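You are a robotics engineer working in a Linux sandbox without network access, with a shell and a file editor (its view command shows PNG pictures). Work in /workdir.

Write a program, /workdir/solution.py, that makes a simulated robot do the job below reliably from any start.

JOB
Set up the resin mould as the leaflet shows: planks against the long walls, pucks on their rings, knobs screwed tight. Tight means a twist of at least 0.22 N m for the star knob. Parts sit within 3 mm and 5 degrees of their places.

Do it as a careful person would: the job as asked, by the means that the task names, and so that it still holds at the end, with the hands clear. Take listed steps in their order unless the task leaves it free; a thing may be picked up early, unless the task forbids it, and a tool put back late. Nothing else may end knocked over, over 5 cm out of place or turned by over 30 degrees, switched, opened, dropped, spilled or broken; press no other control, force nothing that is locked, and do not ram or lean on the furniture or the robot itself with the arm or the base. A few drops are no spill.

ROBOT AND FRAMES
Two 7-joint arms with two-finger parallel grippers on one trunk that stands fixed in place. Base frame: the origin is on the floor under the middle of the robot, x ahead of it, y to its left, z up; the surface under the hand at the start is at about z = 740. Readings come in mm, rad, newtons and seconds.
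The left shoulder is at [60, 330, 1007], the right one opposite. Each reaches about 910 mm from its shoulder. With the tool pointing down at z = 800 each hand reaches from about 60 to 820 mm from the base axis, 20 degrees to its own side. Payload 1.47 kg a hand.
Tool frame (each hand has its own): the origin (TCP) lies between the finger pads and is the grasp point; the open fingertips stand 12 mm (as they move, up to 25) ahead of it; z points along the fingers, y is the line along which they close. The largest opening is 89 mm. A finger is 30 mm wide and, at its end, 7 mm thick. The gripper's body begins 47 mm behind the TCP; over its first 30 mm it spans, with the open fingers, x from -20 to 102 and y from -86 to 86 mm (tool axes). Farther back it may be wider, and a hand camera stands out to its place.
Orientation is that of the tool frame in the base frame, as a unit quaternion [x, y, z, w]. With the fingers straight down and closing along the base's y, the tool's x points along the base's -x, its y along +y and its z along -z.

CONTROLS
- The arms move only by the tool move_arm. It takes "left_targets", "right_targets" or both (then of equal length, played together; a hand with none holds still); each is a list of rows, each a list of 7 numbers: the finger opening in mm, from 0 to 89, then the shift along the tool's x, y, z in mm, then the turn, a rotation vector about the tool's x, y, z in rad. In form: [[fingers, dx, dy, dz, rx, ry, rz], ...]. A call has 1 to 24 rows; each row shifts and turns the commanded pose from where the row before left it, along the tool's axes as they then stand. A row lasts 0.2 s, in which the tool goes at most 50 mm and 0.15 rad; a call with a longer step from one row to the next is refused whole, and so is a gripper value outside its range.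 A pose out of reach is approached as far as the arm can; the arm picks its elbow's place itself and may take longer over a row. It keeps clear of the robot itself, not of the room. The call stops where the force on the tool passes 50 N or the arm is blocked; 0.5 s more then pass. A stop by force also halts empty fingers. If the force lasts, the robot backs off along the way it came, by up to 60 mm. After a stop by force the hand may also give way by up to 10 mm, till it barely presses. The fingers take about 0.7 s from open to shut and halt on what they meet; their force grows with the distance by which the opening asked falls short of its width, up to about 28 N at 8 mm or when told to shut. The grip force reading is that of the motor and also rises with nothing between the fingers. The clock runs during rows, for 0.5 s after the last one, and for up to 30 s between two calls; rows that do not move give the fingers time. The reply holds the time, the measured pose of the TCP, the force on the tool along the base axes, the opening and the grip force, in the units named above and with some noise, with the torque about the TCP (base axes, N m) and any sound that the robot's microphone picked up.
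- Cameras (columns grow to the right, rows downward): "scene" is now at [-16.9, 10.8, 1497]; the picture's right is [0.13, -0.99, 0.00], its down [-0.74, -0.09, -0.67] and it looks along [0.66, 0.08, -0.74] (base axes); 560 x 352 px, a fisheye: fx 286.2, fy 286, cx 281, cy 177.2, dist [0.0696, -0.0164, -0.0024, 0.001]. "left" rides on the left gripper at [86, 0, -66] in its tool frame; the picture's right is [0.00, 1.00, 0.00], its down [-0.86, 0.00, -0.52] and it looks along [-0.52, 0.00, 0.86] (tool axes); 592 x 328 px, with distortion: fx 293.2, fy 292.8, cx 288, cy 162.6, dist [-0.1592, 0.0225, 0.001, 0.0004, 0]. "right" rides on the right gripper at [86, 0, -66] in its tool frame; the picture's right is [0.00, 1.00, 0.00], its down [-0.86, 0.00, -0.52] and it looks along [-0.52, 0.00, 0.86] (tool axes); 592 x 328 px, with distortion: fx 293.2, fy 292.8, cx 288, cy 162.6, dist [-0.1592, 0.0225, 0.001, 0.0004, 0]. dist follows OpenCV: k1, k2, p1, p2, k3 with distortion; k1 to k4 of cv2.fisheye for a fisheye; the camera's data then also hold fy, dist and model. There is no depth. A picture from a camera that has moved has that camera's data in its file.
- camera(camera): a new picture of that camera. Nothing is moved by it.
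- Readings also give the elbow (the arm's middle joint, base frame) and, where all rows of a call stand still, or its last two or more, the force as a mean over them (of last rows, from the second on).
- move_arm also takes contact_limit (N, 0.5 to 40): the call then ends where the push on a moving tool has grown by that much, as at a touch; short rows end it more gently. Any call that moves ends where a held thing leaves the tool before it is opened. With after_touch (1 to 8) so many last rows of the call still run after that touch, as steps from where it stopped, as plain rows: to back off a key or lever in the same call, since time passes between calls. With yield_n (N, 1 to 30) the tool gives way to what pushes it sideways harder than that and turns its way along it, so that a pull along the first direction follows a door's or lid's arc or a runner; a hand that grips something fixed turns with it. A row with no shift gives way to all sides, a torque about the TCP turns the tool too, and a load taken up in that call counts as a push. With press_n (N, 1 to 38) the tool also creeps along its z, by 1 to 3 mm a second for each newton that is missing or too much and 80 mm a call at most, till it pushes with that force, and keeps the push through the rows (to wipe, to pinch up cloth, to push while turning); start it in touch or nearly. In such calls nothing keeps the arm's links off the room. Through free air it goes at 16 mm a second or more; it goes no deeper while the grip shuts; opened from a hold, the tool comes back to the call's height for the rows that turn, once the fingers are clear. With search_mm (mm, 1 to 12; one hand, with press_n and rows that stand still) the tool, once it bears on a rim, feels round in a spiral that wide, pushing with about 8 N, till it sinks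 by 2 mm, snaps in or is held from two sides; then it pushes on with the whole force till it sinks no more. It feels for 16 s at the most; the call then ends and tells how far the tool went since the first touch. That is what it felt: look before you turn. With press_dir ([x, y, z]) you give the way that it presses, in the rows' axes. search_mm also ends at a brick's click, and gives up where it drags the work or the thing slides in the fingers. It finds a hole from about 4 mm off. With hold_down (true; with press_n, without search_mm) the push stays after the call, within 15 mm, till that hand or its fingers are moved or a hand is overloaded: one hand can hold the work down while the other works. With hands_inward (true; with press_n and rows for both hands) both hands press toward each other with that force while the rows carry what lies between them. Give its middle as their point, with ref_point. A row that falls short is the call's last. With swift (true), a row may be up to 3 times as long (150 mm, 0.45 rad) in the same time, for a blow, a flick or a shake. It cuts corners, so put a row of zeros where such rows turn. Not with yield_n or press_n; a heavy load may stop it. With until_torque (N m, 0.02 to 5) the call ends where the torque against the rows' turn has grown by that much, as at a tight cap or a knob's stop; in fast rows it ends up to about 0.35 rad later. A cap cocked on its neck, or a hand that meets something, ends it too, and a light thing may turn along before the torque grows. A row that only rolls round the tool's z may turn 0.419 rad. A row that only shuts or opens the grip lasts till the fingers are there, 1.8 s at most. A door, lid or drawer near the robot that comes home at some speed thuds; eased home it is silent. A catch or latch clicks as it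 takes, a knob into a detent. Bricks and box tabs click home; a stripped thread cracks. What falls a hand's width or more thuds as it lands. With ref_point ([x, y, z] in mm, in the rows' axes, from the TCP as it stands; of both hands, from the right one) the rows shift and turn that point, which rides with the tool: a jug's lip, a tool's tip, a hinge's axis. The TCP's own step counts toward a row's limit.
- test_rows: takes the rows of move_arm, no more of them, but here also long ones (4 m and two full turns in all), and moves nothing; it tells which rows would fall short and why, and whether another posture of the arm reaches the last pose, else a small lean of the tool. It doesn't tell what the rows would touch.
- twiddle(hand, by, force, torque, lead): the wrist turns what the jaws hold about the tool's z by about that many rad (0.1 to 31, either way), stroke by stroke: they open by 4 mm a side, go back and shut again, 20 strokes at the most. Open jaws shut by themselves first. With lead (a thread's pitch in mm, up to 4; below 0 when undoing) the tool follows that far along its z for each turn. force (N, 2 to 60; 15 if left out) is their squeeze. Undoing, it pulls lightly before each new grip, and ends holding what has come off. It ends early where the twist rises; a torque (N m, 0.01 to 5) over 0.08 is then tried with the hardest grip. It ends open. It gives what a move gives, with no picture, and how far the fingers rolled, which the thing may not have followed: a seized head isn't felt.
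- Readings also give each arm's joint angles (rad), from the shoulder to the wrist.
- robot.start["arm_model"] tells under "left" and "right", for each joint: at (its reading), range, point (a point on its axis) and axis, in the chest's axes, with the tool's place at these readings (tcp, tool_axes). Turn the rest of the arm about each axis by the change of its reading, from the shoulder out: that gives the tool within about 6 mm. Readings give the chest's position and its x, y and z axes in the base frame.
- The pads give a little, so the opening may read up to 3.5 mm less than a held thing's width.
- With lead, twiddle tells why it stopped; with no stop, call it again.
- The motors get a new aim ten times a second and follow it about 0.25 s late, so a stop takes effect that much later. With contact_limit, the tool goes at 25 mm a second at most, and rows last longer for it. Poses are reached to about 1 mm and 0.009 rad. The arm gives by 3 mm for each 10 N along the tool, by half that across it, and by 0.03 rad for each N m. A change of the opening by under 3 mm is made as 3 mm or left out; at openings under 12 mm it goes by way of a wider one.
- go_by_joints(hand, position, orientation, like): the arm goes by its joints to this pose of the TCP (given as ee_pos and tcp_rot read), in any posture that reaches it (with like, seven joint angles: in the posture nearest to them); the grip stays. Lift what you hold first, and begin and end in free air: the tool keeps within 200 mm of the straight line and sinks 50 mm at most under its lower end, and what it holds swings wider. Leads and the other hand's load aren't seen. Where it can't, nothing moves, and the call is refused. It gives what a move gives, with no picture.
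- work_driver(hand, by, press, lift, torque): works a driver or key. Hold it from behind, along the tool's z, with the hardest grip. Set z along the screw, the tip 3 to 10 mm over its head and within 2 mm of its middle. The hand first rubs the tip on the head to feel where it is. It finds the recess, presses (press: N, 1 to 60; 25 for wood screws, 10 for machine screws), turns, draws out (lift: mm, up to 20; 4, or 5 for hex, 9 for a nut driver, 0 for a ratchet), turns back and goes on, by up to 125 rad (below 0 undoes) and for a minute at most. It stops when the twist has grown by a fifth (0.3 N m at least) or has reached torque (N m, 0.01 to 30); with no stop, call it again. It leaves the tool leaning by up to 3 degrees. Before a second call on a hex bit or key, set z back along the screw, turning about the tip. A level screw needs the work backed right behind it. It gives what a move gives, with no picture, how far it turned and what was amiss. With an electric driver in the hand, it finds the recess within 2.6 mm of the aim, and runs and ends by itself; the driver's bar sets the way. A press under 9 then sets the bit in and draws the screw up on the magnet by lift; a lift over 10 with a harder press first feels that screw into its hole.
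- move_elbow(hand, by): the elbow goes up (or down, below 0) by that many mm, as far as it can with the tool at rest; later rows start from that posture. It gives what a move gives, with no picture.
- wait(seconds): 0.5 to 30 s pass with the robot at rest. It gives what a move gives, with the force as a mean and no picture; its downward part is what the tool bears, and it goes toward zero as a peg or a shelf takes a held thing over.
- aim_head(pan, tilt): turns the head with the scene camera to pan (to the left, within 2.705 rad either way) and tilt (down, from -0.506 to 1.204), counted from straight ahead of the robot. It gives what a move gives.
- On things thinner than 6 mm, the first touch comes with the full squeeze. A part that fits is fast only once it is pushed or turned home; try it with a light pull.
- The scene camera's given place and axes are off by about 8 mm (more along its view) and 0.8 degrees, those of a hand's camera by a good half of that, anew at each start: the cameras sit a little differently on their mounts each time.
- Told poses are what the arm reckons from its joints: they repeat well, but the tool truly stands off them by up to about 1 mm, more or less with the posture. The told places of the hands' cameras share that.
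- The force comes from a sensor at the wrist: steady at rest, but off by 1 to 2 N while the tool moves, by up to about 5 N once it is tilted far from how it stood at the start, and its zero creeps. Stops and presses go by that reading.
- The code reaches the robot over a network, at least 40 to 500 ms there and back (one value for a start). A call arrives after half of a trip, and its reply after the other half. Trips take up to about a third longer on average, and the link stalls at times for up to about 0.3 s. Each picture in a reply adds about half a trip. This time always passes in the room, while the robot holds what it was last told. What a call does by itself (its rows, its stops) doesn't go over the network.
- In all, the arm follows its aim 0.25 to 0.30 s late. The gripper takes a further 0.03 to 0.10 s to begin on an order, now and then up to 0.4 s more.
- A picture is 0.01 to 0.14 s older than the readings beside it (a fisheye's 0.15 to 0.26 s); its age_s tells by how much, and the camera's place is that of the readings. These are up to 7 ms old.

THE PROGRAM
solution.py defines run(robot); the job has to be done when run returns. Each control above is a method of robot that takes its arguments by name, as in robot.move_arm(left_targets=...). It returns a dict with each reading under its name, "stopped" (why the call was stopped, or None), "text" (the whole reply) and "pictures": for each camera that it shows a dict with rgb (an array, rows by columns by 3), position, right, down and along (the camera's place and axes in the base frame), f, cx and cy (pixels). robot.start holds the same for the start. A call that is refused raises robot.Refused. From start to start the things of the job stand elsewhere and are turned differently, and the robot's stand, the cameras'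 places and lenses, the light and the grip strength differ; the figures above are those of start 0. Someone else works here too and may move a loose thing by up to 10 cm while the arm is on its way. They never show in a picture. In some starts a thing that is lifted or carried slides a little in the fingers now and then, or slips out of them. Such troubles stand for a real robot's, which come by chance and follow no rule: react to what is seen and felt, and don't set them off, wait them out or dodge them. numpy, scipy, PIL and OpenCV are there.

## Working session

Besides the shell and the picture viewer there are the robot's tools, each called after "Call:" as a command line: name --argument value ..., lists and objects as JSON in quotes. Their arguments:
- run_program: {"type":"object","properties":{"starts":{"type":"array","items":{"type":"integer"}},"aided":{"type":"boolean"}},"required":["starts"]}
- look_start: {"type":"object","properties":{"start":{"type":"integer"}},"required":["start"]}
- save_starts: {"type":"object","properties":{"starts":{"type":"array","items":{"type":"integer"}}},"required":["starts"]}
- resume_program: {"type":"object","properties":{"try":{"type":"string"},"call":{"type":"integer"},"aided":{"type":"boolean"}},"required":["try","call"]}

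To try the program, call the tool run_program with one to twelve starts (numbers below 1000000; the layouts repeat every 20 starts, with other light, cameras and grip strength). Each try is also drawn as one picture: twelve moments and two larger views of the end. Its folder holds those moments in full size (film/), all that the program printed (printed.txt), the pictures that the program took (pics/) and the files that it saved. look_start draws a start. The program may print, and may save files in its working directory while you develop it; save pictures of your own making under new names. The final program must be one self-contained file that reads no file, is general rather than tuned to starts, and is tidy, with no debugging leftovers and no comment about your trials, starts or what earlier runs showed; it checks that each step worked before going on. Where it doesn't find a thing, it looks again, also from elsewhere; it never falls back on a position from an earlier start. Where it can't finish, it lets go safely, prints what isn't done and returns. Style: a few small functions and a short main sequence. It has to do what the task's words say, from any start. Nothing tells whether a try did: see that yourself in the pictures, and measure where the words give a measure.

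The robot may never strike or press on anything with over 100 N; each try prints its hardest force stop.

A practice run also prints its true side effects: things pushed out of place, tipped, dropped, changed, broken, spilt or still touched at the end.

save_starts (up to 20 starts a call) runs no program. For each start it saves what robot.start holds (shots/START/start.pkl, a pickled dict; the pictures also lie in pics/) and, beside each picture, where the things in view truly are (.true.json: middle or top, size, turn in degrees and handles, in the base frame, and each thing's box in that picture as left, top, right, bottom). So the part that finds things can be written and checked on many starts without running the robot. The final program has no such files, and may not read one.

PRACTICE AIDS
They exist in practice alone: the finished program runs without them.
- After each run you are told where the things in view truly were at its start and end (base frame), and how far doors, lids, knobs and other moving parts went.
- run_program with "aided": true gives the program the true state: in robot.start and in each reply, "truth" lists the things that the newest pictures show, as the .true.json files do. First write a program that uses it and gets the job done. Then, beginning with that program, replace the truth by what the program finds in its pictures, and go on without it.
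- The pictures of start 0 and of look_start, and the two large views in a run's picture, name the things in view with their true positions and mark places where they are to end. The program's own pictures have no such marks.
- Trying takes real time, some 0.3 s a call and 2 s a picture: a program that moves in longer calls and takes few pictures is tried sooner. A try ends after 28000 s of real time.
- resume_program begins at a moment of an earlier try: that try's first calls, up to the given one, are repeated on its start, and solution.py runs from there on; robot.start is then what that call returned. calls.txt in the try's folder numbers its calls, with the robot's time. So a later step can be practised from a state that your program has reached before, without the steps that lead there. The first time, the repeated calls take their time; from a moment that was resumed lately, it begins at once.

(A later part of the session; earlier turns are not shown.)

```bash
cd /workdir; cat dev/p6_*.py dev/p7_*.py
```

```text
# ---------------------------------------------------------------- taking a part

HELD, SLID = np.array([0.8, 0.4, 0.3, 0.3, 0.2, 0.3]), np.array([1.5, 0.5, 3.5, 0.4, 2, 0.5])


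def identify(bench, pictures, part, area):
    """Finds a part again in an area, and tells whether it is there. A wall's top falls away from where it stood."""
    found = bench.spot(pictures, area, part)
    if found:
        top = part.pose[:2, 1] if part.kind in LYING else (found.pose - part.pose)[:2, 3]
        backward = found.kind in LYING and found.pose[:2, 1] @ top < 0
        part.kind, part.pose = found.kind, found.pose @ frame(yaw=180 * backward)
    return found is not None


def search(bench, part):
    """Looks for a part from high up on two sides: at its place, then over the mould and all over the table."""
    for x, y in [part.pose[:2, 3], bench.base.pose[:2, 3], *product((330, 680), (160, -160, 480, -480))]:
        hand = bench.hands[int(y < 0)]
        bench.park(bench.other(hand))
        pictures = [bench.view(hand, (x, y, TABLE), heading, distance=330) for heading in (-90, 90)]
        size, area = cv2.intersectConvexConvex(np.float32(rectangle(400, 400) + (x, y)), bench.table)
        if size > 0 and identify(bench, pictures, part, area[:, 0]) and not any(map(part.is_at, bench.phantoms)):
            return
    bench.loose.remove(part)
    bench.phantoms.clear()
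    raise Trouble(f"no {part.kind.name} is in sight")


def look_at(bench, hand, part, above):
    """Measures a part and its neighbours from two places; a long part is also seen from over one of its ends."""
    ends = [frame(*shift * unit(above[:3, 0] * (1, 1, 0))) @ above for shift in (-130, 75)]
    sides = [frame(*shift * unit(above[:3, 1] * (1, 1, 0))) @ above for shift in (-50, 50)]
    pictures = []
    for pose in max(ends if part.kind.half[0] > 100 else sides, key=hand.slack), above:
        bench.travel(hand, pose)
        pictures.append(hand.look())
    unsure = []
    for other in bench.loose:
        if other is not part and other.kind is not LEAFLET and gap(other.boxes(), part.boxes()) < 40:
            fit = refine(pictures, other, bench.obstacles(but=other))
            if fit.score > 0.6 and other.kind not in LYING:
                other.pose = fit.pose
            elif other.upright in WALLS:
                unsure.append(other)
    if not identify(bench, pictures, part, part.area(60)):
        bench.loose.remove(part)
        bench.phantoms.append(part)
        raise Trouble(f"the {part.kind.name} is not where it was seen")
    for wall in unsure:
        identify(bench, pictures, wall, wall.area(60))
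    bench.loose = [other for other in bench.loose if other is part or not part.clashes_with(other)]


def choose_way(bench, part, goals):
    """Plans the next thing to do with a part: take it to a goal, set it right or nearer, or drag it clear."""
    hands, obstacles = bench.hands, bench.obstacles(but=part)
    if part.kind in LYING:
        goals = HANDOVERS
    elif part.kind in ROLLS:
        goals = [(i / 20, place @ ROLLS[part.kind]) for i, place in enumerate(bench.resting_places(part)[:48])]
    way = plan_lift(hands, part, obstacles)
    if not way or bench.misses > 1:
        ground = bench.base.area() if bench.base.covers(part.pose[:2, 3]) else bench.table
        way = plan_drag(hands, part, obstacles, ground) or way
    if way and way.opening:
        way = plan(hands, part, goals, obstacles) or plan_with_rest(hands, part, goals, obstacles,
                                                                    bench.resting_places(part))
    if not way:
        raise Trouble(f"no way to take the {part.kind.name} to its place")
    return way


def approach(bench, part, goals):
    """Closes in on a part, looking at it until the plan holds."""
    way = choose_way(bench, part, goals)
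    for _ in range(4):
        hand, expected = way.hand, part.pose
        bench.park(bench.other(hand))
        hand.grip = way.opening
        look_at(bench, hand, part, hover(way.start, way.grasp))
        way = choose_way(bench, part, goals)
        if way.hand is hand and norm((part.pose - expected)[:2, 3]) < 25:
            hand.grip = way.opening
            if bench.travel(hand, hover(way.start, way.grasp)):
                return way
            bench.park(hand)
    raise Trouble(f"the hand doesn't get over the {part.kind.name}")


def drag(bench, way):
    """Presses the closed fingertips onto a part and draws it along."""
    hand, tips = way.hand, way.start @ way.grasp
    hand.set_fingers(0)
    hand.move(raised(tips, 35), step=20)
    hand.move(raised(tips, -3), step=2.5, contact_limit=3)
    hand.press([hand.pose] * 6)
    hand.press(hand.path(hand.pose, way.goal @ inv(way.start) @ hand.pose, step=8))
    hand.move(hover(way.goal, way.grasp), step=20)
    way.part.pose, bench.misses = way.goal @ inv(way.start) @ way.part.pose, 0


def close_on(way):
    """Goes the last bit to a part with care and grasps it."""
    hand, kind = way.hand, way.part.kind
    if hand.move(way.start @ way.grasp, step=5, contact_limit=4):
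        raise Trouble(f"the fingers met something on their way to the {kind.name}")
    hand.set_fingers(0)
    if not -5 < hand.opening - width(kind, way.grasp) < 2.5:
        raise Trouble(f"the fingers missed the {kind.name}")
    x, _, z, _, pitch, _ = numbers(inv(way.start @ way.grasp) @ hand.pose)
    way.grasp, hand.way = way.grasp @ frame(x, 0, z, pitch=pitch), way


def pick_up(bench, way):
    hand, part = way.hand, way.part
    hand.move(raised(way.start, part.kind.height + 11) @ way.grasp)
    bench.misses += 1
    close_on(way)
    bench.misses = 0
    if part.is_raised() and hand.move(raised(hand.pose, 10), step=2.5, contact_limit=8) and hand.opening > 5:
        hand.way = None
        raise Trouble(f"the {part.kind.name} is stuck")
    if hand.move(hover(way.start, way.grasp), step=20) or hand.opening < 5:
        raise Trouble(f"the {part.kind.name} slipped out")


def measure_grasp(way):
    """Looks how a part sits in the fingers: as it was grasped, unless the picture shows that it has slid down."""
    picture, part = way.hand.look(), way.part
    held = picture.hand @ inv(way.grasp)
    pose, share, _ = align([picture], Part(part.kind, held), HELD)
    slid_pose, slid_share, _ = align([picture], Part(part.kind, raised(held, -4)), SLID)
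    if way.hand.opening < 5 or max(share, slid_share) < (0.3 if part.kind is KNOB else 0.5):
        raise Trouble(f"the {part.kind.name} is not in the fingers as it should be")
    part.pose = slid_pose if slid_share > share + 0.17 and slid_pose[2, 3] < held[2, 3] + 2 else pose
    way.grasp = inv(part.pose) @ picture.hand
    return picture


def carry(bench, way, pose):
    bench.travel(way.hand, pose, Part(way.part.kind, inv(way.grasp)).boxes())


def let_go(way):
    way.hand.way, way.part.pose = None, way.goal
    way.hand.set_fingers(way.hand.opening + 6.5)
    way.hand.move(hover(way.goal, way.grasp), step=20)


def set_down(bench, way):
    carry(bench, way, hover(way.goal, way.grasp))
    way.hand.move(raised(way.goal, 20) @ way.grasp, step=20)
    way.hand.move(raised(way.goal, -4) @ way.grasp, step=2.5, contact_limit=2.5)
    let_go(way)


def put_aside(bench, way):
    """Sets a held part down where it came from, or else on a free place on the table."""
    part, obstacles = way.part, bench.obstacles(but=way.part)
    home = frame(*numbers(way.start)[:2], TABLE, numbers(way.start)[3])
    free = way.start[2, 3] < TABLE + 5 and gap(Part(part.kind, home).boxes(), obstacles) > 5
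    for place in ([home] if free else []) + bench.resting_places(part, in_base=False):
        cost, way.goal = best_turn(way.hand, part.kind.turn, place, way.grasp, way.hand.opening + 7, obstacles)
        if cost < 14:
            return set_down(bench, way)
    raise Trouble(f"no place is free for the {part.kind.name}")


def roll_upright(bench, way):
    """Sets a fallen knob or puck down with the hand tilted so far that it rolls toward standing."""
    set_down(bench, way)
    way.part.kind, way.part.pose = way.part.upright, way.goal @ inv(ROLLS[way.part.kind])


def stand_up(bench, way):
    """Hands a lying wall over to the other hand, which sets it down upright."""
    giver, taker, part = way.hand, bench.other(way.hand), way.part
    carry(bench, way, way.goal @ way.grasp)
    measure_grasp(way)
    ahead = frame(yaw=90 + 90 * giver.sign)
    pose = part.pose @ frame(z=6, roll=-90) @ frame(z=-21) @ ahead
    second = Plan(0, taker, Part(part.upright, pose), frame((ahead @ way.grasp)[0, 3] + 90, 0, 38), 34, pose, pose)
    taker.grip = second.opening
    bench.travel(taker, pose @ frame(z=150) @ second.grasp)
    taker.move(pose @ frame(z=40) @ second.grasp, step=20)
    close_on(second)
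    opening = width(part.kind) + 12
    part.kind, second.part, giver.way = part.upright, part, None
    giver.set_fingers(opening)
    giver.move(giver.pose @ frame(z=120), step=20)
    bench.park(giver)
    put_aside(bench, second)


# ---------------------------------------------------------------- fitting a part

# For each kind: how high over its seat the close fit begins, the slant at which its end under the camera goes in
# first, how far short of its place and how deep that end goes in, and how far it then pushes on.
FITS = {LONG_WALL: (6, 2, 2.5, 5, 0.8), SHORT_WALL: (42, 4, 1.8, 7, 1.2), PALE_PLANK: (36, 2, 4, 6, 1.0),
        DARK_PLANK: (36, 2, 4, 6, 1.0), BOW_TIE: (8, 5, 0.8, 4, 0), BAR: (26, 2, 0, 5, 0), KNOB: (12, 0, 0, 5, 0),
        PUCK: (0, 0, 0, 0, 0)}


def circling(middle, radius, count=16):
    """Poses that go round a pose in a widening circle and come back to it."""
    angles, radii = np.radians(np.arange(count) * 45), radius * np.linspace(0.5, 1, count)
    return [frame(r * np.cos(a), r * np.sin(a)) @ middle for r, a in zip(radii, angles)] + [middle]


def feel_in(hand, target, short):
    """Lowers a held part till it is little short of a pose, feeling round whenever it lands on a rim."""
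    for radius in (1.3, 1.8, 2.5, None):
        stopped = hand.move(target, step=2.5, turn=0.6, contact_limit=2.5)
        height = hand.pose[2, 3] - target[2, 3]
        if not stopped or height < short:
            return True
        if radius:
            hand.follow(circling(frame(*target[:2, 3] - hand.pose[:2, 3], -1.2) @ hand.pose, radius))
    return False


def press_home(hand, target, short):
    """Presses a held part down to its seat, feeling round till it is little short of that."""
    if hand.pose[2, 3] > target[2, 3] + 10:
        hand.move(raised(target, 8), step=4, contact_limit=8)
    for radius in (0, 1.3, 2.0, 2.6):
        hand.press(circling(hand.pose, radius, 16 if radius else 8))
        if hand.pose[2, 3] < target[2, 3] + short:
            return
    if hand.pose[2, 3] > target[2, 3] + 4.5:
        raise Trouble("the part doesn't go home")


def centre_on(hand, target, tolerance):
    """Shifts the hand sideways till it is near enough to a pose."""
    for _ in range(4):
        error = (target - hand.pose)[:2, 3]
        if norm(error) > tolerance:
            hand.move(frame(*error) @ hand.pose)


def fit_in(way):
    """Lowers a held part into its place, one end first."""
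    kind = way.part.kind
    entry, slant, short, dip, push = FITS[kind]
    lead = way.goal @ frame(yaw=0 if way.grasp[0, 0] > 0 else 180) @ frame(kind.half[0])

    def at(x, z, pitch):
        return lead @ frame(x, 0, z, pitch=pitch) @ inv(lead) @ way.goal @ way.grasp

    hand = way.hand
    hand.move(at(-short, entry + 5, slant), step=20)
    if not feel_in(hand, at(-short, entry - dip, slant), max(dip - 3, 2.5)):
        raise Trouble(f"the {kind.name} doesn't go in")
    if kind is PUCK:
        centre_on(hand, at(0, 0, 0), 0.6)
    elif kind is not KNOB:
        hand.move(at(push, entry - dip, slant), step=1.5)
        feel_in(hand, at(push, entry - dip, 0), 1.2)
        hand.move(at(0, entry - dip, 0))
        press_home(hand, at(0, 0, 0), 4 if kind is BAR else 1)      # a bar that rubs on the pucks would shift them
    if kind is BOW_TIE:     # its ends push both planks back against their walls
        hand.follow([at(x, 0.5, 0) for x in (0, 1.3, 1.3, -1.3, -1.3, 0)])


def push_to_wall(bench, hand, start, goal):
    """Pushes a plank against its wall with the closed fingertips at the middle of its live edge."""
    def effort(tips):
        slack = min(hand.slack(goal @ tips), hand.slack(hover(goal, tips)))
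        return 2 * max(0, 20 - slack) + abs(numbers(inv(hand.pose) @ goal @ tips)[3]) / 18 - 40 * tips[2, 2]

    tips = min((frame(0, 33) @ fingertips(12.5, heading, tilt) for heading in (0, 180) for tilt in TILTS), key=effort)
    begin = goal @ frame(0, apply(inv(goal), start[:3, 3])[1] + 2.5)
    hand.grip = 0.0
    if not bench.travel(hand, hover(begin, tips)):
        raise Trouble("the hand doesn't get over the plank")
    hand.move(raised(begin, 14) @ tips, step=20)
    if not feel_in(hand, begin @ tips, 3):
        raise Trouble("the fingers don't get in beside the plank")
    hand.move(goal @ frame(0, -1.3) @ tips, step=2.5)
    hand.move(goal @ frame(0, 3) @ tips)
    hand.move(hover(goal @ frame(0, 3), tips), step=20)


def sits(bench, picture, part, place):
    """Whether a picture shows a part at its place. It is a trouble if it shows it there and not seated."""
    part.pose = bench.base.pose @ place
    if not bench.track_base(picture):
        return False
    seated, obstacles = Part(part.kind, bench.base.pose @ place), bench.obstacles(but=part)
    if part.kind is KNOB:       # it turns freely on its stud
        seated.pose = seated.pose @ frame(yaw=numbers(inv(seated.pose) @ refine([picture], seated, obstacles).pose)[3])
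    spread = np.array([1, 0.25, 3, 0.1, 1.5, 0.3] if part.kind in WALLS else [2, 2, 0.5, 1, 0.3, 0.3])
    part.pose, share, _ = align([picture], seated, spread, obstacles)
    if share < (0.35 if part.kind is KNOB else 0.45):
        return False
    error = numbers(inv(seated.pose) @ part.pose)
    height = error[2] + np.radians(abs(error[4])) * part.kind.half[0]
    if norm(error[:2]) > 2.4 or abs(error[3]) > 4 or height > 4.3 or is_reversed([picture], part, obstacles):
        raise Trouble(f"the {part.kind.name} is not seated")
    return True


def check(bench, hand, part, place):
    """Makes sure by sight that a part sits in its place. A wall is seen from the side, to tell its height."""
    if part.kind in WALLS:
        bench.travel(hand, frame(*-115 * unit(bench.base.pose[:2, :2] @ place[:2, 3]), 25) @ hand.pose)
    for _ in range(3):
        if sits(bench, hand.look(), part, place):
            bench.loose.remove(part)
            turn = numbers(inv(bench.base.pose @ place) @ part.pose)[3] if part.kind is KNOB else 0
            bench.base.fitted.append(Part(part.kind, place @ frame(yaw=turn)))
            return
        bench.travel(hand, frame(*40 * unit(hand.shoulder - hand.pose[:3, 3])) @ hand.pose)
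    raise Trouble(f"the {part.kind.name} is not seen in its place")


def right_wall(bench, wall):
    """Looks whether a long wall has been left leaning outward, and draws its top back in if so."""
    hand, obstacles = bench.hands[int(bench.base.pose[1, 3] < 0)], bench.obstacles(but=wall)
    for _ in range(3):
        bench.park(bench.other(hand))
        picture = bench.view(hand, (bench.base.pose @ wall.pose)[:3, 3], 90 * hand.sign, distance=280)
        if not bench.track_base(picture):
            raise Trouble("the base is not where it was")
        seated = Part(LONG_WALL, bench.base.pose @ wall.pose)
        pose = align([picture], seated, np.array([0.5, 0.5, 0.3, 0.1, 0.1, 5]), obstacles)[0]
        top = apply(pose - seated.pose, (0, 0, LONG_WALL.height)) * (1, 1, 0)
        if norm(top) < 3.5:
            return
        way = plan_pull(bench.hands, Part(LONG_WALL, frame(*top) @ seated.pose), frame(*-1.2 * top), obstacles)
        if way:
            hand = way.hand
            bench.park(bench.other(hand))
            bench.travel(hand, hover(way.start, way.grasp))
            drag(bench, way)
    raise Trouble("a long wall leans outward")
```

```bash
cd /workdir; cat dev/p8_*.py dev/p9_*.py
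```

```text
# ---------------------------------------------------------------- screwing

PITCH = 1.25
RUN_DOWN = 5.5 * 360        # the turn that leaves a knob just clear of its bar
TIGHT = 0.35                # N m
KNOB_OPENING = 46.0


def free_arc(hand, axis, grasp, obstacles):
    """Between which turns about a knob's axis the hand can hold it."""
    def free(yaw):
        at = axis @ frame(yaw=yaw) @ grasp
        return hand.slack(at) > 6 and abs(hand.twist(at)) < 140 and gap(at @ hand_boxes(KNOB_OPENING), obstacles) > 2

    ends = [next((yaw for yaw in range(0, 240, 5) if not free(side * yaw)), 240) - 5 for side in (-1, 1)]
    return -ends[0], ends[1]


def swing(hand, axis, start, angle, step, lead=0.0, **options):
    """Turns the hand about an axis, on from a pose. Gives the angle that it went and whether it was stopped."""
    start, turns = inv(axis) @ start, np.linspace(0, angle, int(abs(angle) / step) + 2)[1:]
    poses = [axis @ frame(z=lead * turn / 360, yaw=turn) @ start for turn in turns]
    stopped = hand.follow(poses, swift=step > 8, **options)
    return angle / 2 + wrap(numbers(inv(axis) @ hand.pose @ inv(start))[3] - angle / 2), stopped


def twist_on(hand, axis):
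    """The torque with which a knob resists being turned clockwise."""
    return hand.torque[2] + np.cross((hand.pose[:3, 3] - axis[:3, 3]) / 1000, hand.force)[2]


def stroke(hand, axis, angle, step):
    """Grips a knob and turns it clockwise. Gives the angle that it went and whether it is tight."""
    zero = twist_on(hand, axis)
    hand.set_fingers(0)
    if not -5 < hand.opening - width(KNOB) < 6:
        raise Trouble("the fingers missed the star knob")
    turned, stopped = swing(hand, axis, hand.pose, -angle, step, PITCH, until_torque=0.2)
    for _ in range(15 if stopped else 0):
        turned += swing(hand, axis, hand.pose, -1.2, 2)[0]
        if twist_on(hand, axis) - zero > TIGHT:
            break
    tight = twist_on(hand, axis) - zero > TIGHT
    hand.set_fingers(KNOB_OPENING)
    return -turned, tight


def screw(way, angle, step, obstacles):
    """Turns the knob between the open fingers stroke by stroke, by an angle or till it is tight, which it tells."""
    hand, axis = way.hand, way.goal
    arcs = [(free_arc(hand, axis, grasp, obstacles), grasp) for _, grasp in grasps(KNOB)]
    (low, high), way.grasp = max(arcs, key=lambda arc: arc[0][1] - arc[0][0])
    if high - low < 65:
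        raise Trouble("the hand has no room to turn the star knob")
    yaw, tight = 0.0, False
    hand.move(axis @ way.grasp, step=5)
    while angle > 3 and not tight:
        start = yaw + 60 * ((min(high, max(low + angle, yaw) + 59) - yaw) // 60)
        swing(hand, axis, way.goal @ way.grasp, start - yaw, 22)
        centre_on(hand, axis @ frame(yaw=start) @ way.grasp, 2.5)
        turned, tight = stroke(hand, axis, min(start - low, angle), step)
        yaw, angle = start - turned, angle - max(turned, 10)
        way.goal = axis @ frame(yaw=yaw)
    return tight


def run_down(bench, way):
    """Screws a knob that the hand has set on its stud down to just over the bar."""
    hand = way.hand
    hand.move(raised(way.goal, 2) @ way.grasp, step=2, contact_limit=3)
    hand.way = None
    hand.set_fingers(KNOB_OPENING)
    screw(way, RUN_DOWN, 20, bench.obstacles(but=way.part))


def tighten(bench, knob):
    """Gives a knob on its stud two thirds of a turn at most, and tells whether it is tight."""
    pose, obstacles = bench.base.pose @ knob.pose, bench.obstacles(but=knob)
    way = plan(bench.hands, Part(KNOB, pose), [(0, pose @ frame(yaw=yaw)) for yaw in range(0, 60, 6)], obstacles)
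    if not way:
        raise Trouble("a star knob is out of reach")
    hand, turn = way.hand, frame(yaw=60 * round(numbers(inv(pose) @ way.goal)[3] / 60))
    bench.park(bench.other(hand))
    hand.grip = KNOB_OPENING
    bench.travel(hand, hover(pose @ turn, way.grasp))
    if not bench.track_base(hand.look()):
        raise Trouble("the base is not where it was")
    way.goal = bench.base.pose @ knob.pose @ turn
    if hand.move(way.goal @ way.grasp, step=5, contact_limit=4):
        raise Trouble("the fingers met something on their way to the star knob")
    tight = screw(way, 240, 2.5, obstacles)
    knob.pose = inv(bench.base.pose) @ way.goal
    hand.move(hover(way.goal, way.grasp), step=20)
    return tight


# ---------------------------------------------------------------- the job

TRIES = 12
FINGER_ROOM = {DARK_PLANK: 24, PALE_PLANK: 18}      # between a plank and its wall as it goes in
STEPS = ([(LONG_WALL, frame(76, 0, 12, 90)), (LONG_WALL, frame(-76, 0, 12, -90)),
          (SHORT_WALL, frame(0, 126, 12)), (SHORT_WALL, frame(0, -126, 12)),
          (DARK_PLANK, frame(44, 0, 18, 90)), (PALE_PLANK, frame(-44, 0, 18, -90)), (BOW_TIE, frame(0, 0, 30))]
         + [(PUCK, frame(x, y, 38)) for x in (50, -50) for y in (68, -68)]
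         + [(BAR, frame(0, y, 55)) for y in (68, -68)] + [(KNOB, frame(x, y, 69)) for x, y in STUDS])


def goals_for(kind, pose):
    """The poses in which a part may be let go, with costs: a plank leaves room for a finger, a long wall may lean."""
    if kind in PLANKS:
        return [(0, pose @ frame(0, FINGER_ROOM[kind]))]
    if kind is LONG_WALL:
        return [(0, pose)] + [(0.75 * lean, leaned(pose, -lean, 3)) for lean in (4, 8)]
    return [(0, pose @ frame(yaw=yaw)) for yaw in ((0, 20, 40) if kind is KNOB else (0,))]


def choose_part(bench, kind, goals):
    """The handiest part of a kind; one that lies astray in the mould comes first."""
    def effort(part):
        way = plan(bench.hands, part, goals, bench.obstacles(but=part))
        return not part.is_raised(), part.score < 0.55, way.cost if way else 1000 + norm(part.pose[:2, 3])

    bench.overview()
    bench.survey()
    if not any(part.upright is kind for part in bench.loose):
        bench.loose.append(Part(kind, frame(450, 0, TABLE)))
        search(bench, bench.loose[-1])
    return min((part for part in bench.loose if part.upright is kind), key=effort)


def fetch(bench, kind, goals):
    """Takes up a part in a grasp that reaches a goal, after freeing it, setting it upright or nearer if need be."""
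    part = choose_part(bench, kind, goals)
    for _ in range(8):
        way = approach(bench, part, goals)
        if not way.opening:
            drag(bench, way)
            continue
        pick_up(bench, way)
        if not way.final:
            set_down(bench, way)
        elif part.kind is not kind:
            (stand_up if kind in WALLS else roll_upright)(bench, way)
        else:
            return way
    raise Trouble(f"the {kind.name} can't be taken as its place needs it")


def do_step(bench, kind, place):
    way = fetch(bench, kind, goals_for(kind, bench.base.pose @ place))
    carry(bench, way, hover(way.goal, way.grasp))
    goal = inv(bench.base.pose) @ way.goal
    if not bench.track_base(measure_grasp(way)):
        raise Trouble("the base is not where it was")
    way.goal = bench.base.pose @ goal
    fit_in(way)
    if kind is KNOB:
        with suppress(Trouble):     # the check below tells if it is on its stud, and tightening makes up the turns
            run_down(bench, way)
        place = inv(bench.base.pose) @ way.goal
    let_go(way)
    if kind in PLANKS:
        push_to_wall(bench, way.hand, way.goal, way.goal @ frame(0, -FINGER_ROOM[kind]))
    check(bench, way.hand, way.part, place)
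    bench.phantoms.clear()


def tighten_all(bench):
    """Tightens the knobs in turn, so that the bars come down evenly."""
    loose = [part for part in bench.base.fitted if part.kind is KNOB]
    for _ in range(14):
        loose = [knob for knob in loose if not persist(bench, tighten, knob)]
    if loose:
        raise Trouble(f"{len(loose)} of the star knobs don't get tight")


def free_hands(bench):
    """Lifts both hands clear, sets down what they still hold, and gives the parts that they have lost."""
    lost = []
    for hand in sorted(bench.hands, key=lambda hand: bool(hand.way)):
        way, hand.way = hand.way, None
        hand.read(bench.robot.wait(seconds=1))
        if way and hand.opening < 5:
            lost.append(way.part)
            back = (way.start @ way.grasp - hand.pose)[:2, 3]       # the hand goes on a little before it stops
            x, y, _, yaw, _, _ = numbers(frame(*unit(back) * min(norm(back), 80)) @ hand.pose @ inv(way.grasp))
            way.part.pose, way = frame(x, y, TABLE + bench.base.covers((x, y)) * BASE.height, yaw), None
        if not way and hand.opening > hand.grip + 3:
            hand.set_fingers(min(hand.opening + 7, 89))
        hand.way = way
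        hand.move(raised(hand.pose, max(0, TABLE + CARRY + 40 - hand.pose[2, 3])), step=20)
        if way:
            put_aside(bench, way)
    return lost


def recover(bench):
    """Gets the hands free, and finds the base and any lost part again."""
    lost = free_hands(bench)
    bench.overview()
    if bench.base:
        bench.track_base(bench.scene, range(-80, 81, 40))
    for part in lost:
        search(bench, part)


def persist(bench, action, *arguments):
    """Tries a step till it works."""
    for attempt in range(TRIES):
        try:
            if attempt:
                recover(bench)
            return action(bench, *arguments)
        except (Trouble, bench.robot.Refused):
            if attempt == TRIES - 1:
                raise


def run(robot):
    bench = Bench(robot)
    try:
        persist(bench, Bench.get_ready)
        for kind, place in STEPS:
            persist(bench, do_step, kind, place)
        for wall in bench.base.fitted[:2]:
            persist(bench, right_wall, wall)
        tighten_all(bench)
    except (Trouble, robot.Refused) as trouble:
        left = [kind.name for kind, _ in STEPS[len(bench.base.fitted) if bench.base else 0:]]
        print(f"Stopped: {trouble}. Not done: {', '.join(left + ['tightening the star knobs'])}.")
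    with suppress(Trouble, robot.Refused):
        free_hands(bench)
        bench.overview()
```

```bash
cd /workdir; rm -rf tmp/dev_035; cp -r dev tmp/dev_035; md5sum solution.py; grep -n -i -E "truth|debug|pickle|open\(|print" solution.py
```

```text
af5e56efe42fc0a81a3292d1a6aee020  solution.py
1543:        print(f"Stopped: {trouble}. Not done: {', '.join(left + ['tightening the star knobs'])}.")
```

Call:
run_program --starts '[312,313,314,315,316,317,318,319,320,321]' --aided false

```text
start 312: the program ran to its end; ended at 1758 s after 929 calls; force stops 0; side effects: none; picture: runs/035_start312/film.png
truly, at the start (base frame, mm): long mould wall middle [492.0, 62.0, 761.0], turned -6.0 degrees; short mould wall middle [445.0, -486.0, 761.0], turned -13.0 degrees; clamp bar middle [482.0, -358.0, 747.0], turned -2.0 degrees; long mould wall middle [602.0, 107.0, 761.0], turned 0.0 degrees; short mould wall middle [308.0, -561.0, 761.0], turned 12.0 degrees; clamp bar middle [494.0, -426.0, 747.0], turned -1.0 degrees; pale oak plank middle [469.0, 183.0, 750.0], turned 175.0 degrees; dark oak plank middle [442.0, 330.0, 750.0], turned -36.0 degrees; bow tie middle [577.0, -586.0, 748.0], turned -30.0 degrees; pressure puck middle [316.0, 98.0, 748.0], turned 104.0 degrees; pressure puck middle [309.0, 8.0, 748.0], turned -110.0 degrees; pressure puck middle [314.0, -54.0, 748.0], turned -76.0 degrees; pressure puck middle [271.0, -111.0, 748.0], turned -105.0 degrees; star knob middle [298.0, -215.0, 750.0], turned -125.0 degrees; star knob middle [262.0, -287.0, 750.0], turned -87.0 degrees; star knob middle [304.0, -396.0, 750.0], turned -30.0 degrees
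truly, at the end (base frame, mm): long mould wall middle [566.0, -150.0, 773.0], turned 83.0 degrees; short mould wall middle [505.0, -16.0, 773.0], turned -6.0 degrees; clamp bar middle [483.0, -208.0, 802.0], turned -7.0 degrees; long mould wall middle [414.0, -132.0, 773.0], turned -96.0 degrees; short mould wall middle [476.0, -266.0, 773.0], turned -7.0 degrees; clamp bar middle [497.0, -72.0, 802.0], turned -7.0 degrees; pale oak plank middle [446.0, -136.0, 768.0], turned -96.0 degrees; dark oak plank middle [534.0, -146.0, 768.0], turned 84.0 degrees; bow tie middle [490.0, -141.0, 778.0], turned 83.0 degrees; pressure puck middle [531.0, -214.0, 786.0], turned 41.0 degrees; pressure puck middle [447.0, -68.0, 786.0], turned -170.0 degrees; pressure puck middle [545.0, -79.0, 786.0], turned -31.0 degrees; pressure puck middle [432.0, -201.0, 786.0], turned -41.0 degrees; star knob middle [393.0, -61.0, 819.0], turned -112.0 degrees; star knob middle [587.0, -220.0, 819.0], turned 40.0 degrees; star knob middle [378.0, -197.0, 819.0], turned 32.0 degrees

start 313: the program ran to its end; ended at 1331 s after 803 calls; force stops 0; side effects: none; picture: runs/035_start313/film.png
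truly, at the start (base frame, mm): long mould wall middle [694.0, 158.0, 761.0], turned 2.0 degrees; short mould wall middle [643.0, -421.0, 761.0], turned 22.0 degrees; clamp bar middle [575.0, -255.0, 747.0], turned -5.0 degrees; long mould wall middle [571.0, 211.0, 761.0], turned 3.0 degrees; short mould wall middle [473.0, -524.0, 761.0], turned -59.0 degrees; clamp bar middle [622.0, -318.0, 747.0], turned 180.0 degrees; pale oak plank middle [604.0, 279.0, 750.0], turned -6.0 degrees; dark oak plank middle [583.0, 366.0, 750.0], turned 177.0 degrees; bow tie middle [367.0, -456.0, 748.0], turned 61.0 degrees; pressure puck middle [410.0, 155.0, 748.0], turned -54.0 degrees; pressure puck middle [422.0, -54.0, 748.0], turned -74.0 degrees; pressure puck middle [419.0, 36.0, 748.0], turned -141.0 degrees; pressure puck middle [370.0, -45.0, 748.0], turned 0.0 degrees; star knob middle [407.0, -119.0, 750.0], turned -76.0 degrees; star knob middle [383.0, -181.0, 750.0], turned -65.0 degrees; star knob middle [402.0, -256.0, 750.0], turned -95.0 degrees
truly, at the end (base frame, mm): long mould wall middle [644.0, -75.0, 773.0], turned 81.0 degrees; short mould wall middle [589.0, 62.0, 773.0], turned -9.0 degrees; clamp bar middle [580.0, 5.0, 802.0], turned -9.0 degrees; long mould wall middle [493.0, -51.0, 773.0], turned -99.0 degrees; short mould wall middle [549.0, -187.0, 773.0], turned -9.0 degrees; clamp bar middle [559.0, -129.0, 802.0], turned 171.0 degrees; pale oak plank middle [526.0, -57.0, 768.0], turned -99.0 degrees; dark oak plank middle [612.0, -71.0, 768.0], turned 81.0 degrees; bow tie middle [570.0, -63.0, 778.0], turned 81.0 degrees; pressure puck middle [509.0, -122.0, 786.0], turned -112.0 degrees; pressure puck middle [608.0, -137.0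, 786.0], turned -91.0 degrees; pressure puck middle [629.0, -4.0, 786.0], turned -110.0 degrees; pressure puck middle [530.0, 12.0, 786.0], turned 47.0 degrees; star knob middle [662.0, -146.0, 819.0], turned -88.0 degrees; star knob middle [683.0, -12.0, 819.0], turned 0.0 degrees; star knob middle [455.0, -114.0, 819.0], turned 31.0 degrees

start 314: the program ran to its end; ended at 1441 s after 770 calls; force stops 0; side effects: none; picture: runs/035_start314/film.png
truly, at the start (base frame, mm): long mould wall middle [542.0, 212.0, 761.0], turned -6.0 degrees; short mould wall middle [536.0, -326.0, 761.0], turned 3.0 degrees; clamp bar middle [540.0, -213.0, 747.0], turned 0.0 degrees; long mould wall middle [537.0, 279.0, 761.0], turned -11.0 degrees; short mould wall middle [403.0, -396.0, 761.0], turned 174.0 degrees; clamp bar middle [515.0, -272.0, 747.0], turned -6.0 degrees; pale oak plank middle [607.0, 356.0, 750.0], turned 0.0 degrees; dark oak plank middle [600.0, 482.0, 750.0], turned 12.0 degrees; bow tie middle [717.0, -395.0, 748.0], turned 70.0 degrees; pressure puck middle [355.0, 247.0, 748.0], turned -72.0 degrees; pressure puck middle [359.0, 168.0, 748.0], turned 47.0 degrees; pressure puck middle [322.0, 42.0, 748.0], turned -17.0 degrees; pressure puck middle [374.0, 65.0, 748.0], turned 6.0 degrees; star knob middle [363.0, -15.0, 750.0], turned -106.0 degrees; star knob middle [354.0, -130.0, 750.0], turned 122.0 degrees; star knob middle [360.0, -70.0, 750.0], turned -179.0 degrees
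truly, at the end (base frame, mm): long mould wall middle [464.0, 17.0, 773.0], turned -96.0 degrees; short mould wall middle [554.0, 134.0, 773.0], turned 174.0 degrees; clamp bar middle [533.0, -58.0, 802.0], turned -6.0 degrees; long mould wall middle [616.0, 1.0, 773.0], turned 84.0 degrees; short mould wall middle [527.0, -117.0, 773.0], turned 174.0 degrees; clamp bar middle [548.0, 78.0, 802.0], turned -6.0 degrees; pale oak plank middle [497.0, 14.0, 768.0], turned -96.0 degrees; dark oak plank middle [584.0, 4.0, 768.0], turned 84.0 degrees; bow tie middle [541.0, 9.0, 778.0], turned 84.0 degrees; pressure puck middle [483.0, -53.0, 786.0], turned -135.0 degrees; pressure puck middle [497.0, 82.0, 786.0], turned -17.0 degrees; pressure puck middle [597.0, 72.0, 786.0], turned -78.0 degrees; star knob middle [652.0, 65.0, 819.0], turned -68.0 degrees; star knob middle [443.0, 88.0, 819.0], turned 138.0 degrees; star knob middle [637.0, -70.0, 819.0], turned 154.0 degrees; star knob middle [428.0, -47.0, 819.0], turned -156.0 degrees

start 315: the program ran to its end; ended at 1834 s after 1037 calls; force stops 0; side effects: none; picture: runs/035_start315/film.png
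truly, at the start (base frame, mm): long mould wall middle [692.0, 212.0, 761.0], turned -6.0 degrees; short mould wall middle [676.0, -318.0, 761.0], turned 4.0 degrees; clamp bar middle [623.0, -194.0, 747.0], turned -1.0 degrees; long mould wall middle [691.0, 268.0, 761.0], turned -3.0 degrees; short mould wall middle [637.0, -480.0, 761.0], turned -108.0 degrees; clamp bar middle [709.0, -265.0, 747.0], turned -6.0 degrees; pale oak plank middle [655.0, 336.0, 750.0], turned 5.0 degrees; dark oak plank middle [637.0, 487.0, 750.0], turned -34.0 degrees; bow tie middle [521.0, -371.0, 748.0], turned -2.0 degrees; pressure puck middle [506.0, 214.0, 748.0], turned -13.0 degrees; pressure puck middle [490.0, 133.0, 748.0], turned -95.0 degrees; pressure puck middle [494.0, 54.0, 748.0], turned 23.0 degrees; pressure puck middle [487.0, -7.0, 748.0], turned -113.0 degrees; star knob middle [513.0, -83.0, 750.0], turned -113.0 degrees; star knob middle [448.0, -68.0, 750.0], turned 134.0 degrees; star knob middle [457.0, -190.0, 750.0], turned -57.0 degrees
truly, at the end (base frame, mm): long mould wall middle [763.0, 0.0, 773.0], turned 84.0 degrees; short mould wall middle [673.0, -117.0, 773.0], turned -6.0 degrees; clamp bar middle [695.0, 76.0, 802.0], turned -7.0 degrees; long mould wall middle [611.0, 16.0, 773.0], turned -96.0 degrees; short mould wall middle [701.0, 134.0, 773.0], turned 174.0 degrees; clamp bar middle [680.0, -58.0, 802.0], turned -6.0 degrees; pale oak plank middle [643.0, 13.0, 768.0], turned -96.0 degrees; dark oak plank middle [730.0, 4.0, 768.0], turned 84.0 degrees; bow tie middle [687.0, 9.0, 778.0], turned 84.0 degrees; pressure puck middle [744.0, 70.0, 786.0], turned 83.0 degrees; pressure puck middle [643.0, 81.0, 786.0], turned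 -75.0 degrees; pressure puck middle [629.0, -54.0, 786.0], turned -164.0 degrees; star knob middle [590.0, 87.0, 819.0], turned -146.0 degrees; star knob middle [798.0, 65.0, 819.0], turned -44.0 degrees; star knob middle [575.0, -48.0, 819.0], turned -26.0 degrees; star knob middle [784.0, -70.0, 819.0], turned -144.0 degrees

start 316: the program ran to its end; ended at 1637 s after 962 calls; force stops 0; side effects: none; picture: runs/035_start316/film.png
truly, at the start (base frame, mm): long mould wall middle [642.0, 112.0, 761.0], turned -6.0 degrees; short mould wall middle [601.0, -410.0, 761.0], turned -7.0 degrees; clamp bar middle [616.0, -294.0, 747.0], turned 0.0 degrees; long mould wall middle [638.0, 164.0, 761.0], turned -5.0 degrees; short mould wall middle [649.0, -530.0, 761.0], turned 154.0 degrees; clamp bar middle [631.0, -358.0, 747.0], turned 3.0 degrees; pale oak plank middle [574.0, 236.0, 750.0], turned -1.0 degrees; dark oak plank middle [695.0, 377.0, 750.0], turned 161.0 degrees; bow tie middle [477.0, -463.0, 748.0], turned -38.0 degrees; pressure puck middle [468.0, 74.0, 748.0], turned -127.0 degrees; pressure puck middle [468.0, -10.0, 748.0], turned -101.0 degrees; pressure puck middle [407.0, -34.0, 748.0], turned 79.0 degrees; pressure puck middle [429.0, -91.0, 748.0], turned 81.0 degrees; star knob middle [462.0, -156.0, 750.0], turned -92.0 degrees; star knob middle [450.0, -218.0, 750.0], turned 48.0 degrees; star knob middle [460.0, -350.0, 750.0], turned -50.0 degrees
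truly, at the end (base frame, mm): long mould wall middle [562.0, -87.0, 773.0], turned -96.0 degrees; short mould wall middle [624.0, -221.0, 773.0], turned -6.0 degrees; clamp bar middle [631.0, -162.0, 802.0], turned -6.0 degrees; long mould wall middle [713.0, -104.0, 773.0], turned 84.0 degrees; short mould wall middle [652.0, 30.0, 773.0], turned 174.0 degrees; clamp bar middle [646.0, -29.0, 802.0], turned -7.0 degrees; pale oak plank middle [594.0, -90.0, 768.0], turned -96.0 degrees; dark oak plank middle [681.0, -100.0, 768.0], turned 83.0 degrees; bow tie middle [639.0, -94.0, 778.0], turned -97.0 degrees; pressure puck middle [596.0, -23.0, 786.0], turned -94.0 degrees; pressure puck middle [695.0, -34.0, 786.0], turned -75.0 degrees; pressure puck middle [679.0, -168.0, 786.0], turned 29.0 degrees; pressure puck middle [581.0, -157.0, 786.0], turned 93.0 degrees; star knob middle [541.0, -16.0, 819.0], turned 124.0 degrees; star knob middle [526.0, -151.0, 819.0], turned 74.0 degrees; star knob middle [734.0, -175.0, 819.0], turned 98.0 degrees

start 317: the program ran to its end; ended at 1403 s after 788 calls; force stops 0; side effects: none; picture: runs/035_start317/film.png
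truly, at the start (base frame, mm): long mould wall middle [596.0, 105.0, 761.0], turned 3.0 degrees; short mould wall middle [600.0, -465.0, 761.0], turned 16.0 degrees; clamp bar middle [586.0, -312.0, 747.0], turned 1.0 degrees; long mould wall middle [579.0, 151.0, 761.0], turned 0.0 degrees; short mould wall middle [464.0, -571.0, 761.0], turned -159.0 degrees; clamp bar middle [559.0, -398.0, 747.0], turned -6.0 degrees; pale oak plank middle [562.0, 233.0, 750.0], turned -6.0 degrees; dark oak plank middle [541.0, 377.0, 750.0], turned -19.0 degrees; bow tie middle [442.0, -480.0, 748.0], turned -52.0 degrees; pressure puck middle [398.0, 100.0, 748.0], turned -77.0 degrees; pressure puck middle [419.0, -26.0, 748.0], turned -109.0 degrees; pressure puck middle [378.0, 44.0, 748.0], turned -60.0 degrees; pressure puck middle [383.0, -97.0, 748.0], turned 74.0 degrees; star knob middle [391.0, -174.0, 750.0], turned -84.0 degrees; star knob middle [370.0, -229.0, 750.0], turned -96.0 degrees; star knob middle [382.0, -295.0, 750.0], turned -107.0 degrees
truly, at the end (base frame, mm): long mould wall middle [666.0, -101.0, 773.0], turned 84.0 degrees; short mould wall middle [577.0, -219.0, 773.0], turned -6.0 degrees; clamp bar middle [583.0, -160.0, 802.0], turned -6.0 degrees; long mould wall middle [514.0, -85.0, 773.0], turned -96.0 degrees; short mould wall middle [604.0, 32.0, 773.0], turned 174.0 degrees; clamp bar middle [598.0, -25.0, 802.0], turned -6.0 degrees; pale oak plank middle [547.0, -88.0, 768.0], turned -96.0 degrees; dark oak plank middle [634.0, -97.0, 768.0], turned 84.0 degrees; bow tie middle [592.0, -92.0, 778.0], turned -96.0 degrees; pressure puck middle [533.0, -155.0, 786.0], turned -132.0 degrees; pressure puck middle [647.0,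 -31.0, 786.0], turned -154.0 degrees; pressure puck middle [548.0, -20.0, 786.0], turned 117.0 degrees; star knob middle [479.0, -150.0, 819.0], turned -106.0 degrees; star knob middle [493.0, -14.0, 819.0], turned -46.0 degrees; star knob middle [702.0, -37.0, 819.0], turned 61.0 degrees; star knob middle [687.0, -172.0, 819.0], turned -85.0 degrees

start 318: the program ran to its end; ended at 1541 s after 776 calls; force stops 0; side effects: none; picture: runs/035_start318/film.png
truly, at the start (base frame, mm): long mould wall middle [492.0, 212.0, 761.0], turned -6.0 degrees; short mould wall middle [483.0, -337.0, 761.0], turned 16.0 degrees; clamp bar middle [499.0, -205.0, 747.0], turned -3.0 degrees; long mould wall middle [484.0, 253.0, 761.0], turned 0.0 degrees; short mould wall middle [534.0, -453.0, 761.0], turned -69.0 degrees; clamp bar middle [500.0, -279.0, 747.0], turned -1.0 degrees; pale oak plank middle [442.0, 351.0, 750.0], turned -3.0 degrees; dark oak plank middle [554.0, 458.0, 750.0], turned -15.0 degrees; bow tie middle [351.0, -423.0, 748.0], turned 69.0 degrees; pressure puck middle [291.0, 171.0, 748.0], turned -36.0 degrees; pressure puck middle [314.0, 115.0, 748.0], turned 76.0 degrees; pressure puck middle [307.0, 65.0, 748.0], turned -81.0 degrees; pressure puck middle [310.0, 6.0, 748.0], turned -75.0 degrees; star knob middle [314.0, -52.0, 750.0], turned -82.0 degrees; star knob middle [282.0, -126.0, 750.0], turned -75.0 degrees; star knob middle [314.0, -202.0, 750.0], turned -54.0 degrees
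truly, at the end (base frame, mm): long mould wall middle [565.0, 0.0, 773.0], turned 84.0 degrees; short mould wall middle [501.0, 134.0, 773.0], turned -6.0 degrees; clamp bar middle [483.0, -59.0, 802.0], turned -6.0 degrees; long mould wall middle [413.0, 16.0, 773.0], turned -96.0 degrees; short mould wall middle [477.0, -117.0, 773.0], turned -6.0 degrees; clamp bar middle [496.0, 77.0, 802.0], turned -6.0 degrees; pale oak plank middle [445.0, 13.0, 768.0], turned -96.0 degrees; dark oak plank middle [533.0, 5.0, 768.0], turned 84.0 degrees; bow tie middle [489.0, 8.0, 778.0], turned 85.0 degrees; pressure puck middle [432.0, -55.0, 786.0], turned 118.0 degrees; pressure puck middle [531.0, -65.0, 786.0], turned 12.0 degrees; pressure puck middle [546.0, 72.0, 786.0], turned -150.0 degrees; pressure puck middle [446.0, 81.0, 786.0], turned -149.0 degrees; star knob middle [600.0, 65.0, 819.0], turned -58.0 degrees; star knob middle [586.0, -70.0, 819.0], turned -21.0 degrees; star knob middle [391.0, 86.0, 819.0], turned 116.0 degrees

start 319: the program ran to its end; ended at 1481 s after 817 calls; force stops 0; side effects: none; picture: runs/035_start319/film.png
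truly, at the start (base frame, mm): long mould wall middle [592.0, 62.0, 761.0], turned -6.0 degrees; short mould wall middle [614.0, -497.0, 761.0], turned -6.0 degrees; clamp bar middle [570.0, -352.0, 747.0], turned -6.0 degrees; long mould wall middle [597.0, 112.0, 761.0], turned -6.0 degrees; short mould wall middle [430.0, -534.0, 761.0], turned -27.0 degrees; clamp bar middle [619.0, -435.0, 747.0], turned 179.0 degrees; pale oak plank middle [604.0, 179.0, 750.0], turned -6.0 degrees; dark oak plank middle [636.0, 288.0, 750.0], turned -10.0 degrees; bow tie middle [454.0, -431.0, 748.0], turned 179.0 degrees; pressure puck middle [409.0, 69.0, 748.0], turned -70.0 degrees; pressure puck middle [404.0, 2.0, 748.0], turned 153.0 degrees; pressure puck middle [385.0, -85.0, 748.0], turned 57.0 degrees; pressure puck middle [376.0, -142.0, 748.0], turned -107.0 degrees; star knob middle [421.0, -209.0, 750.0], turned -91.0 degrees; star knob middle [405.0, -269.0, 750.0], turned 111.0 degrees; star knob middle [369.0, -352.0, 750.0], turned -49.0 degrees
truly, at the end (base frame, mm): long mould wall middle [668.0, -153.0, 773.0], turned 84.0 degrees; short mould wall middle [580.0, -270.0, 773.0], turned -6.0 degrees; clamp bar middle [600.0, -76.0, 802.0], turned -6.0 degrees; long mould wall middle [516.0, -137.0, 773.0], turned -96.0 degrees; short mould wall middle [605.0, -19.0, 773.0], turned -6.0 degrees; clamp bar middle [585.0, -211.0, 802.0], turned 174.0 degrees; pale oak plank middle [548.0, -141.0, 768.0], turned -96.0 degrees; dark oak plank middle [636.0, -150.0, 768.0], turned 84.0 degrees; bow tie middle [592.0, -145.0, 778.0], turned -96.0 degrees; pressure puck middle [635.0, -217.0, 786.0], turned -119.0 degrees; pressure puck middle [649.0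, -82.0, 786.0], turned 96.0 degrees; pressure puck middle [549.0, -72.0, 786.0], turned 99.0 degrees; pressure puck middle [534.0, -207.0, 786.0], turned -123.0 degrees; star knob middle [494.0, -66.0, 819.0], turned -86.0 degrees; star knob middle [703.0, -88.0, 819.0], turned 65.0 degrees; star knob middle [481.0, -202.0, 819.0], turned -166.0 degrees

start 320: the program ran to its end; ended at 1491 s after 777 calls; force stops 0; side effects: none; picture: runs/035_start320/film.png
truly, at the start (base frame, mm): long mould wall middle [492.0, 212.0, 761.0], turned -6.0 degrees; short mould wall middle [484.0, -341.0, 761.0], turned -5.0 degrees; clamp bar middle [459.0, -202.0, 747.0], turned -6.0 degrees; long mould wall middle [458.0, 262.0, 761.0], turned 6.0 degrees; short mould wall middle [418.0, -451.0, 761.0], turned -101.0 degrees; clamp bar middle [452.0, -270.0, 747.0], turned -2.0 degrees; pale oak plank middle [606.0, 335.0, 750.0], turned 0.0 degrees; dark oak plank middle [440.0, 456.0, 750.0], turned -174.0 degrees; bow tie middle [563.0, -433.0, 748.0], turned 77.0 degrees; pressure puck middle [303.0, 200.0, 748.0], turned -90.0 degrees; pressure puck middle [295.0, 117.0, 748.0], turned 100.0 degrees; pressure puck middle [303.0, 64.0, 748.0], turned -99.0 degrees; pressure puck middle [296.0, 2.0, 748.0], turned -95.0 degrees; star knob middle [295.0, -64.0, 750.0], turned -96.0 degrees; star knob middle [276.0, -124.0, 750.0], turned -176.0 degrees; star knob middle [261.0, -195.0, 750.0], turned -56.0 degrees
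truly, at the end (base frame, mm): long mould wall middle [565.0, -2.0, 773.0], turned 84.0 degrees; short mould wall middle [502.0, 132.0, 773.0], turned -6.0 degrees; clamp bar middle [497.0, 75.0, 802.0], turned -6.0 degrees; long mould wall middle [413.0, 14.0, 773.0], turned -96.0 degrees; short mould wall middle [477.0, -119.0, 773.0], turned -6.0 degrees; clamp bar middle [482.0, -60.0, 802.0], turned -6.0 degrees; pale oak plank middle [445.0, 11.0, 768.0], turned -96.0 degrees; dark oak plank middle [533.0, 2.0, 768.0], turned 84.0 degrees; bow tie middle [490.0, 6.0, 778.0], turned 84.0 degrees; pressure puck middle [431.0, -56.0, 786.0], turned 150.0 degrees; pressure puck middle [532.0, -66.0, 786.0], turned 26.0 degrees; pressure puck middle [546.0, 69.0, 786.0], turned -165.0 degrees; pressure puck middle [446.0, 80.0, 786.0], turned -46.0 degrees; star knob middle [600.0, 63.0, 819.0], turned -58.0 degrees; star knob middle [586.0, -72.0, 819.0], turned 55.0 degrees; star knob middle [392.0, 85.0, 819.0], turned 14.0 degrees

start 321: the program ran to its end; ended at 1518 s after 942 calls; force stops 0; side effects: none; picture: runs/035_start321/film.png
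truly, at the start (base frame, mm): long mould wall middle [642.0, 162.0, 761.0], turned -6.0 degrees; short mould wall middle [570.0, -406.0, 761.0], turned 6.0 degrees; clamp bar middle [609.0, -252.0, 747.0], turned -6.0 degrees; long mould wall middle [726.0, 231.0, 761.0], turned -2.0 degrees; short mould wall middle [700.0, -432.0, 761.0], turned -82.0 degrees; clamp bar middle [631.0, -319.0, 747.0], turned -4.0 degrees; pale oak plank middle [645.0, 284.0, 750.0], turned 0.0 degrees; dark oak plank middle [641.0, 429.0, 750.0], turned -33.0 degrees; bow tie middle [548.0, -475.0, 748.0], turned 87.0 degrees; pressure puck middle [452.0, 121.0, 748.0], turned -105.0 degrees; pressure puck middle [440.0, 65.0, 748.0], turned -37.0 degrees; pressure puck middle [435.0, 1.0, 748.0], turned -88.0 degrees; pressure puck middle [461.0, -106.0, 748.0], turned -88.0 degrees; star knob middle [466.0, -163.0, 750.0], turned -90.0 degrees; star knob middle [404.0, -188.0, 750.0], turned -135.0 degrees; star knob middle [435.0, -272.0, 750.0], turned -133.0 degrees
truly, at the end (base frame, mm): long mould wall middle [713.0, -55.0, 773.0], turned 84.0 degrees; short mould wall middle [623.0, -172.0, 773.0], turned -6.0 degrees; clamp bar middle [630.0, -113.0, 802.0], turned -6.0 degrees; long mould wall middle [561.0, -38.0, 773.0], turned -96.0 degrees; short mould wall middle [651.0, 79.0, 773.0], turned -6.0 degrees; clamp bar middle [645.0, 22.0, 802.0], turned -6.0 degrees; pale oak plank middle [593.0, -42.0, 768.0], turned -96.0 degrees; dark oak plank middle [681.0, -52.0, 768.0], turned 84.0 degrees; bow tie middle [638.0, -46.0, 778.0], turned 84.0 degrees; pressure puck middle [580.0, -108.0, 786.0], turned -133.0 degrees; pressure puck middle [679.0, -119.0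, 786.0], turned -130.0 degrees; star knob middle [540.0, 33.0, 819.0], turned -86.0 degrees; star knob middle [525.0, -102.0, 819.0], turned -106.0 degrees; star knob middle [734.0, -125.0, 819.0], turned 154.0 degrees; star knob middle [748.0, 10.0, 819.0], turned 180.0 degrees
```

```bash
cd /workdir; ls runs/035_start313; for d in runs/035_*; do echo -n "$d: "; cat $d/printed.txt | head -3; echo; done; ls runs/035_start313/film | head -20; ls runs/035_start313/pics | wc -l; head -c 600 runs/035_start313/calls.txt
```

```text
calls.txt
film
film.png
pics
printed.txt
solution.py
runs/035_start312: 
runs/035_start313: 
runs/035_start314: 
runs/035_start315: 
runs/035_start316: 
runs/035_start317: 
runs/035_start318: 
runs/035_start319: 
runs/035_start320: 
runs/035_start321: 
00_0s.png
01_51s.png
02_124s.png
03_197s.png
04_339s.png
05_478s.png
06_606s.png
07_694s.png
08_894s.png
09_1061s.png
10_1307s.png
11_1331s.png
218
1 1.3 s aim_head
2 6.7 s move_arm
3 8.3 s move_arm
4 9.8 s go_by_joints
5 15.2 s move_arm
6 16.8 s move_arm
7 17.8 s wait
8 17.9 s camera
9 25.8 s move_arm
10 27.2 s move_arm
11 28.2 s wait
12 28.3 s camera
13 31.5 s move_arm
14 32.6 s wait
15 32.6 s camera
16 34.0 s move_arm
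17 35.1 s wait
18 35.1 s camera
19 37.6 s move_arm
20 38.7 s wait
21 38.7 s camera
22 41.3 s move_arm
23 42.3 s wait
24 42.4 s camera
25 45.5 s move_arm
26 46.5 s wait
27 46.6 s camera
28 50.0 s move_arm
29 51.4 s go_by_joints
30 58.2 s move_arm
31 59.3 s wait
32 59.3 s camera
33 62.5 s move_arm
34 63.6 s wait
35 63.6 s c
```

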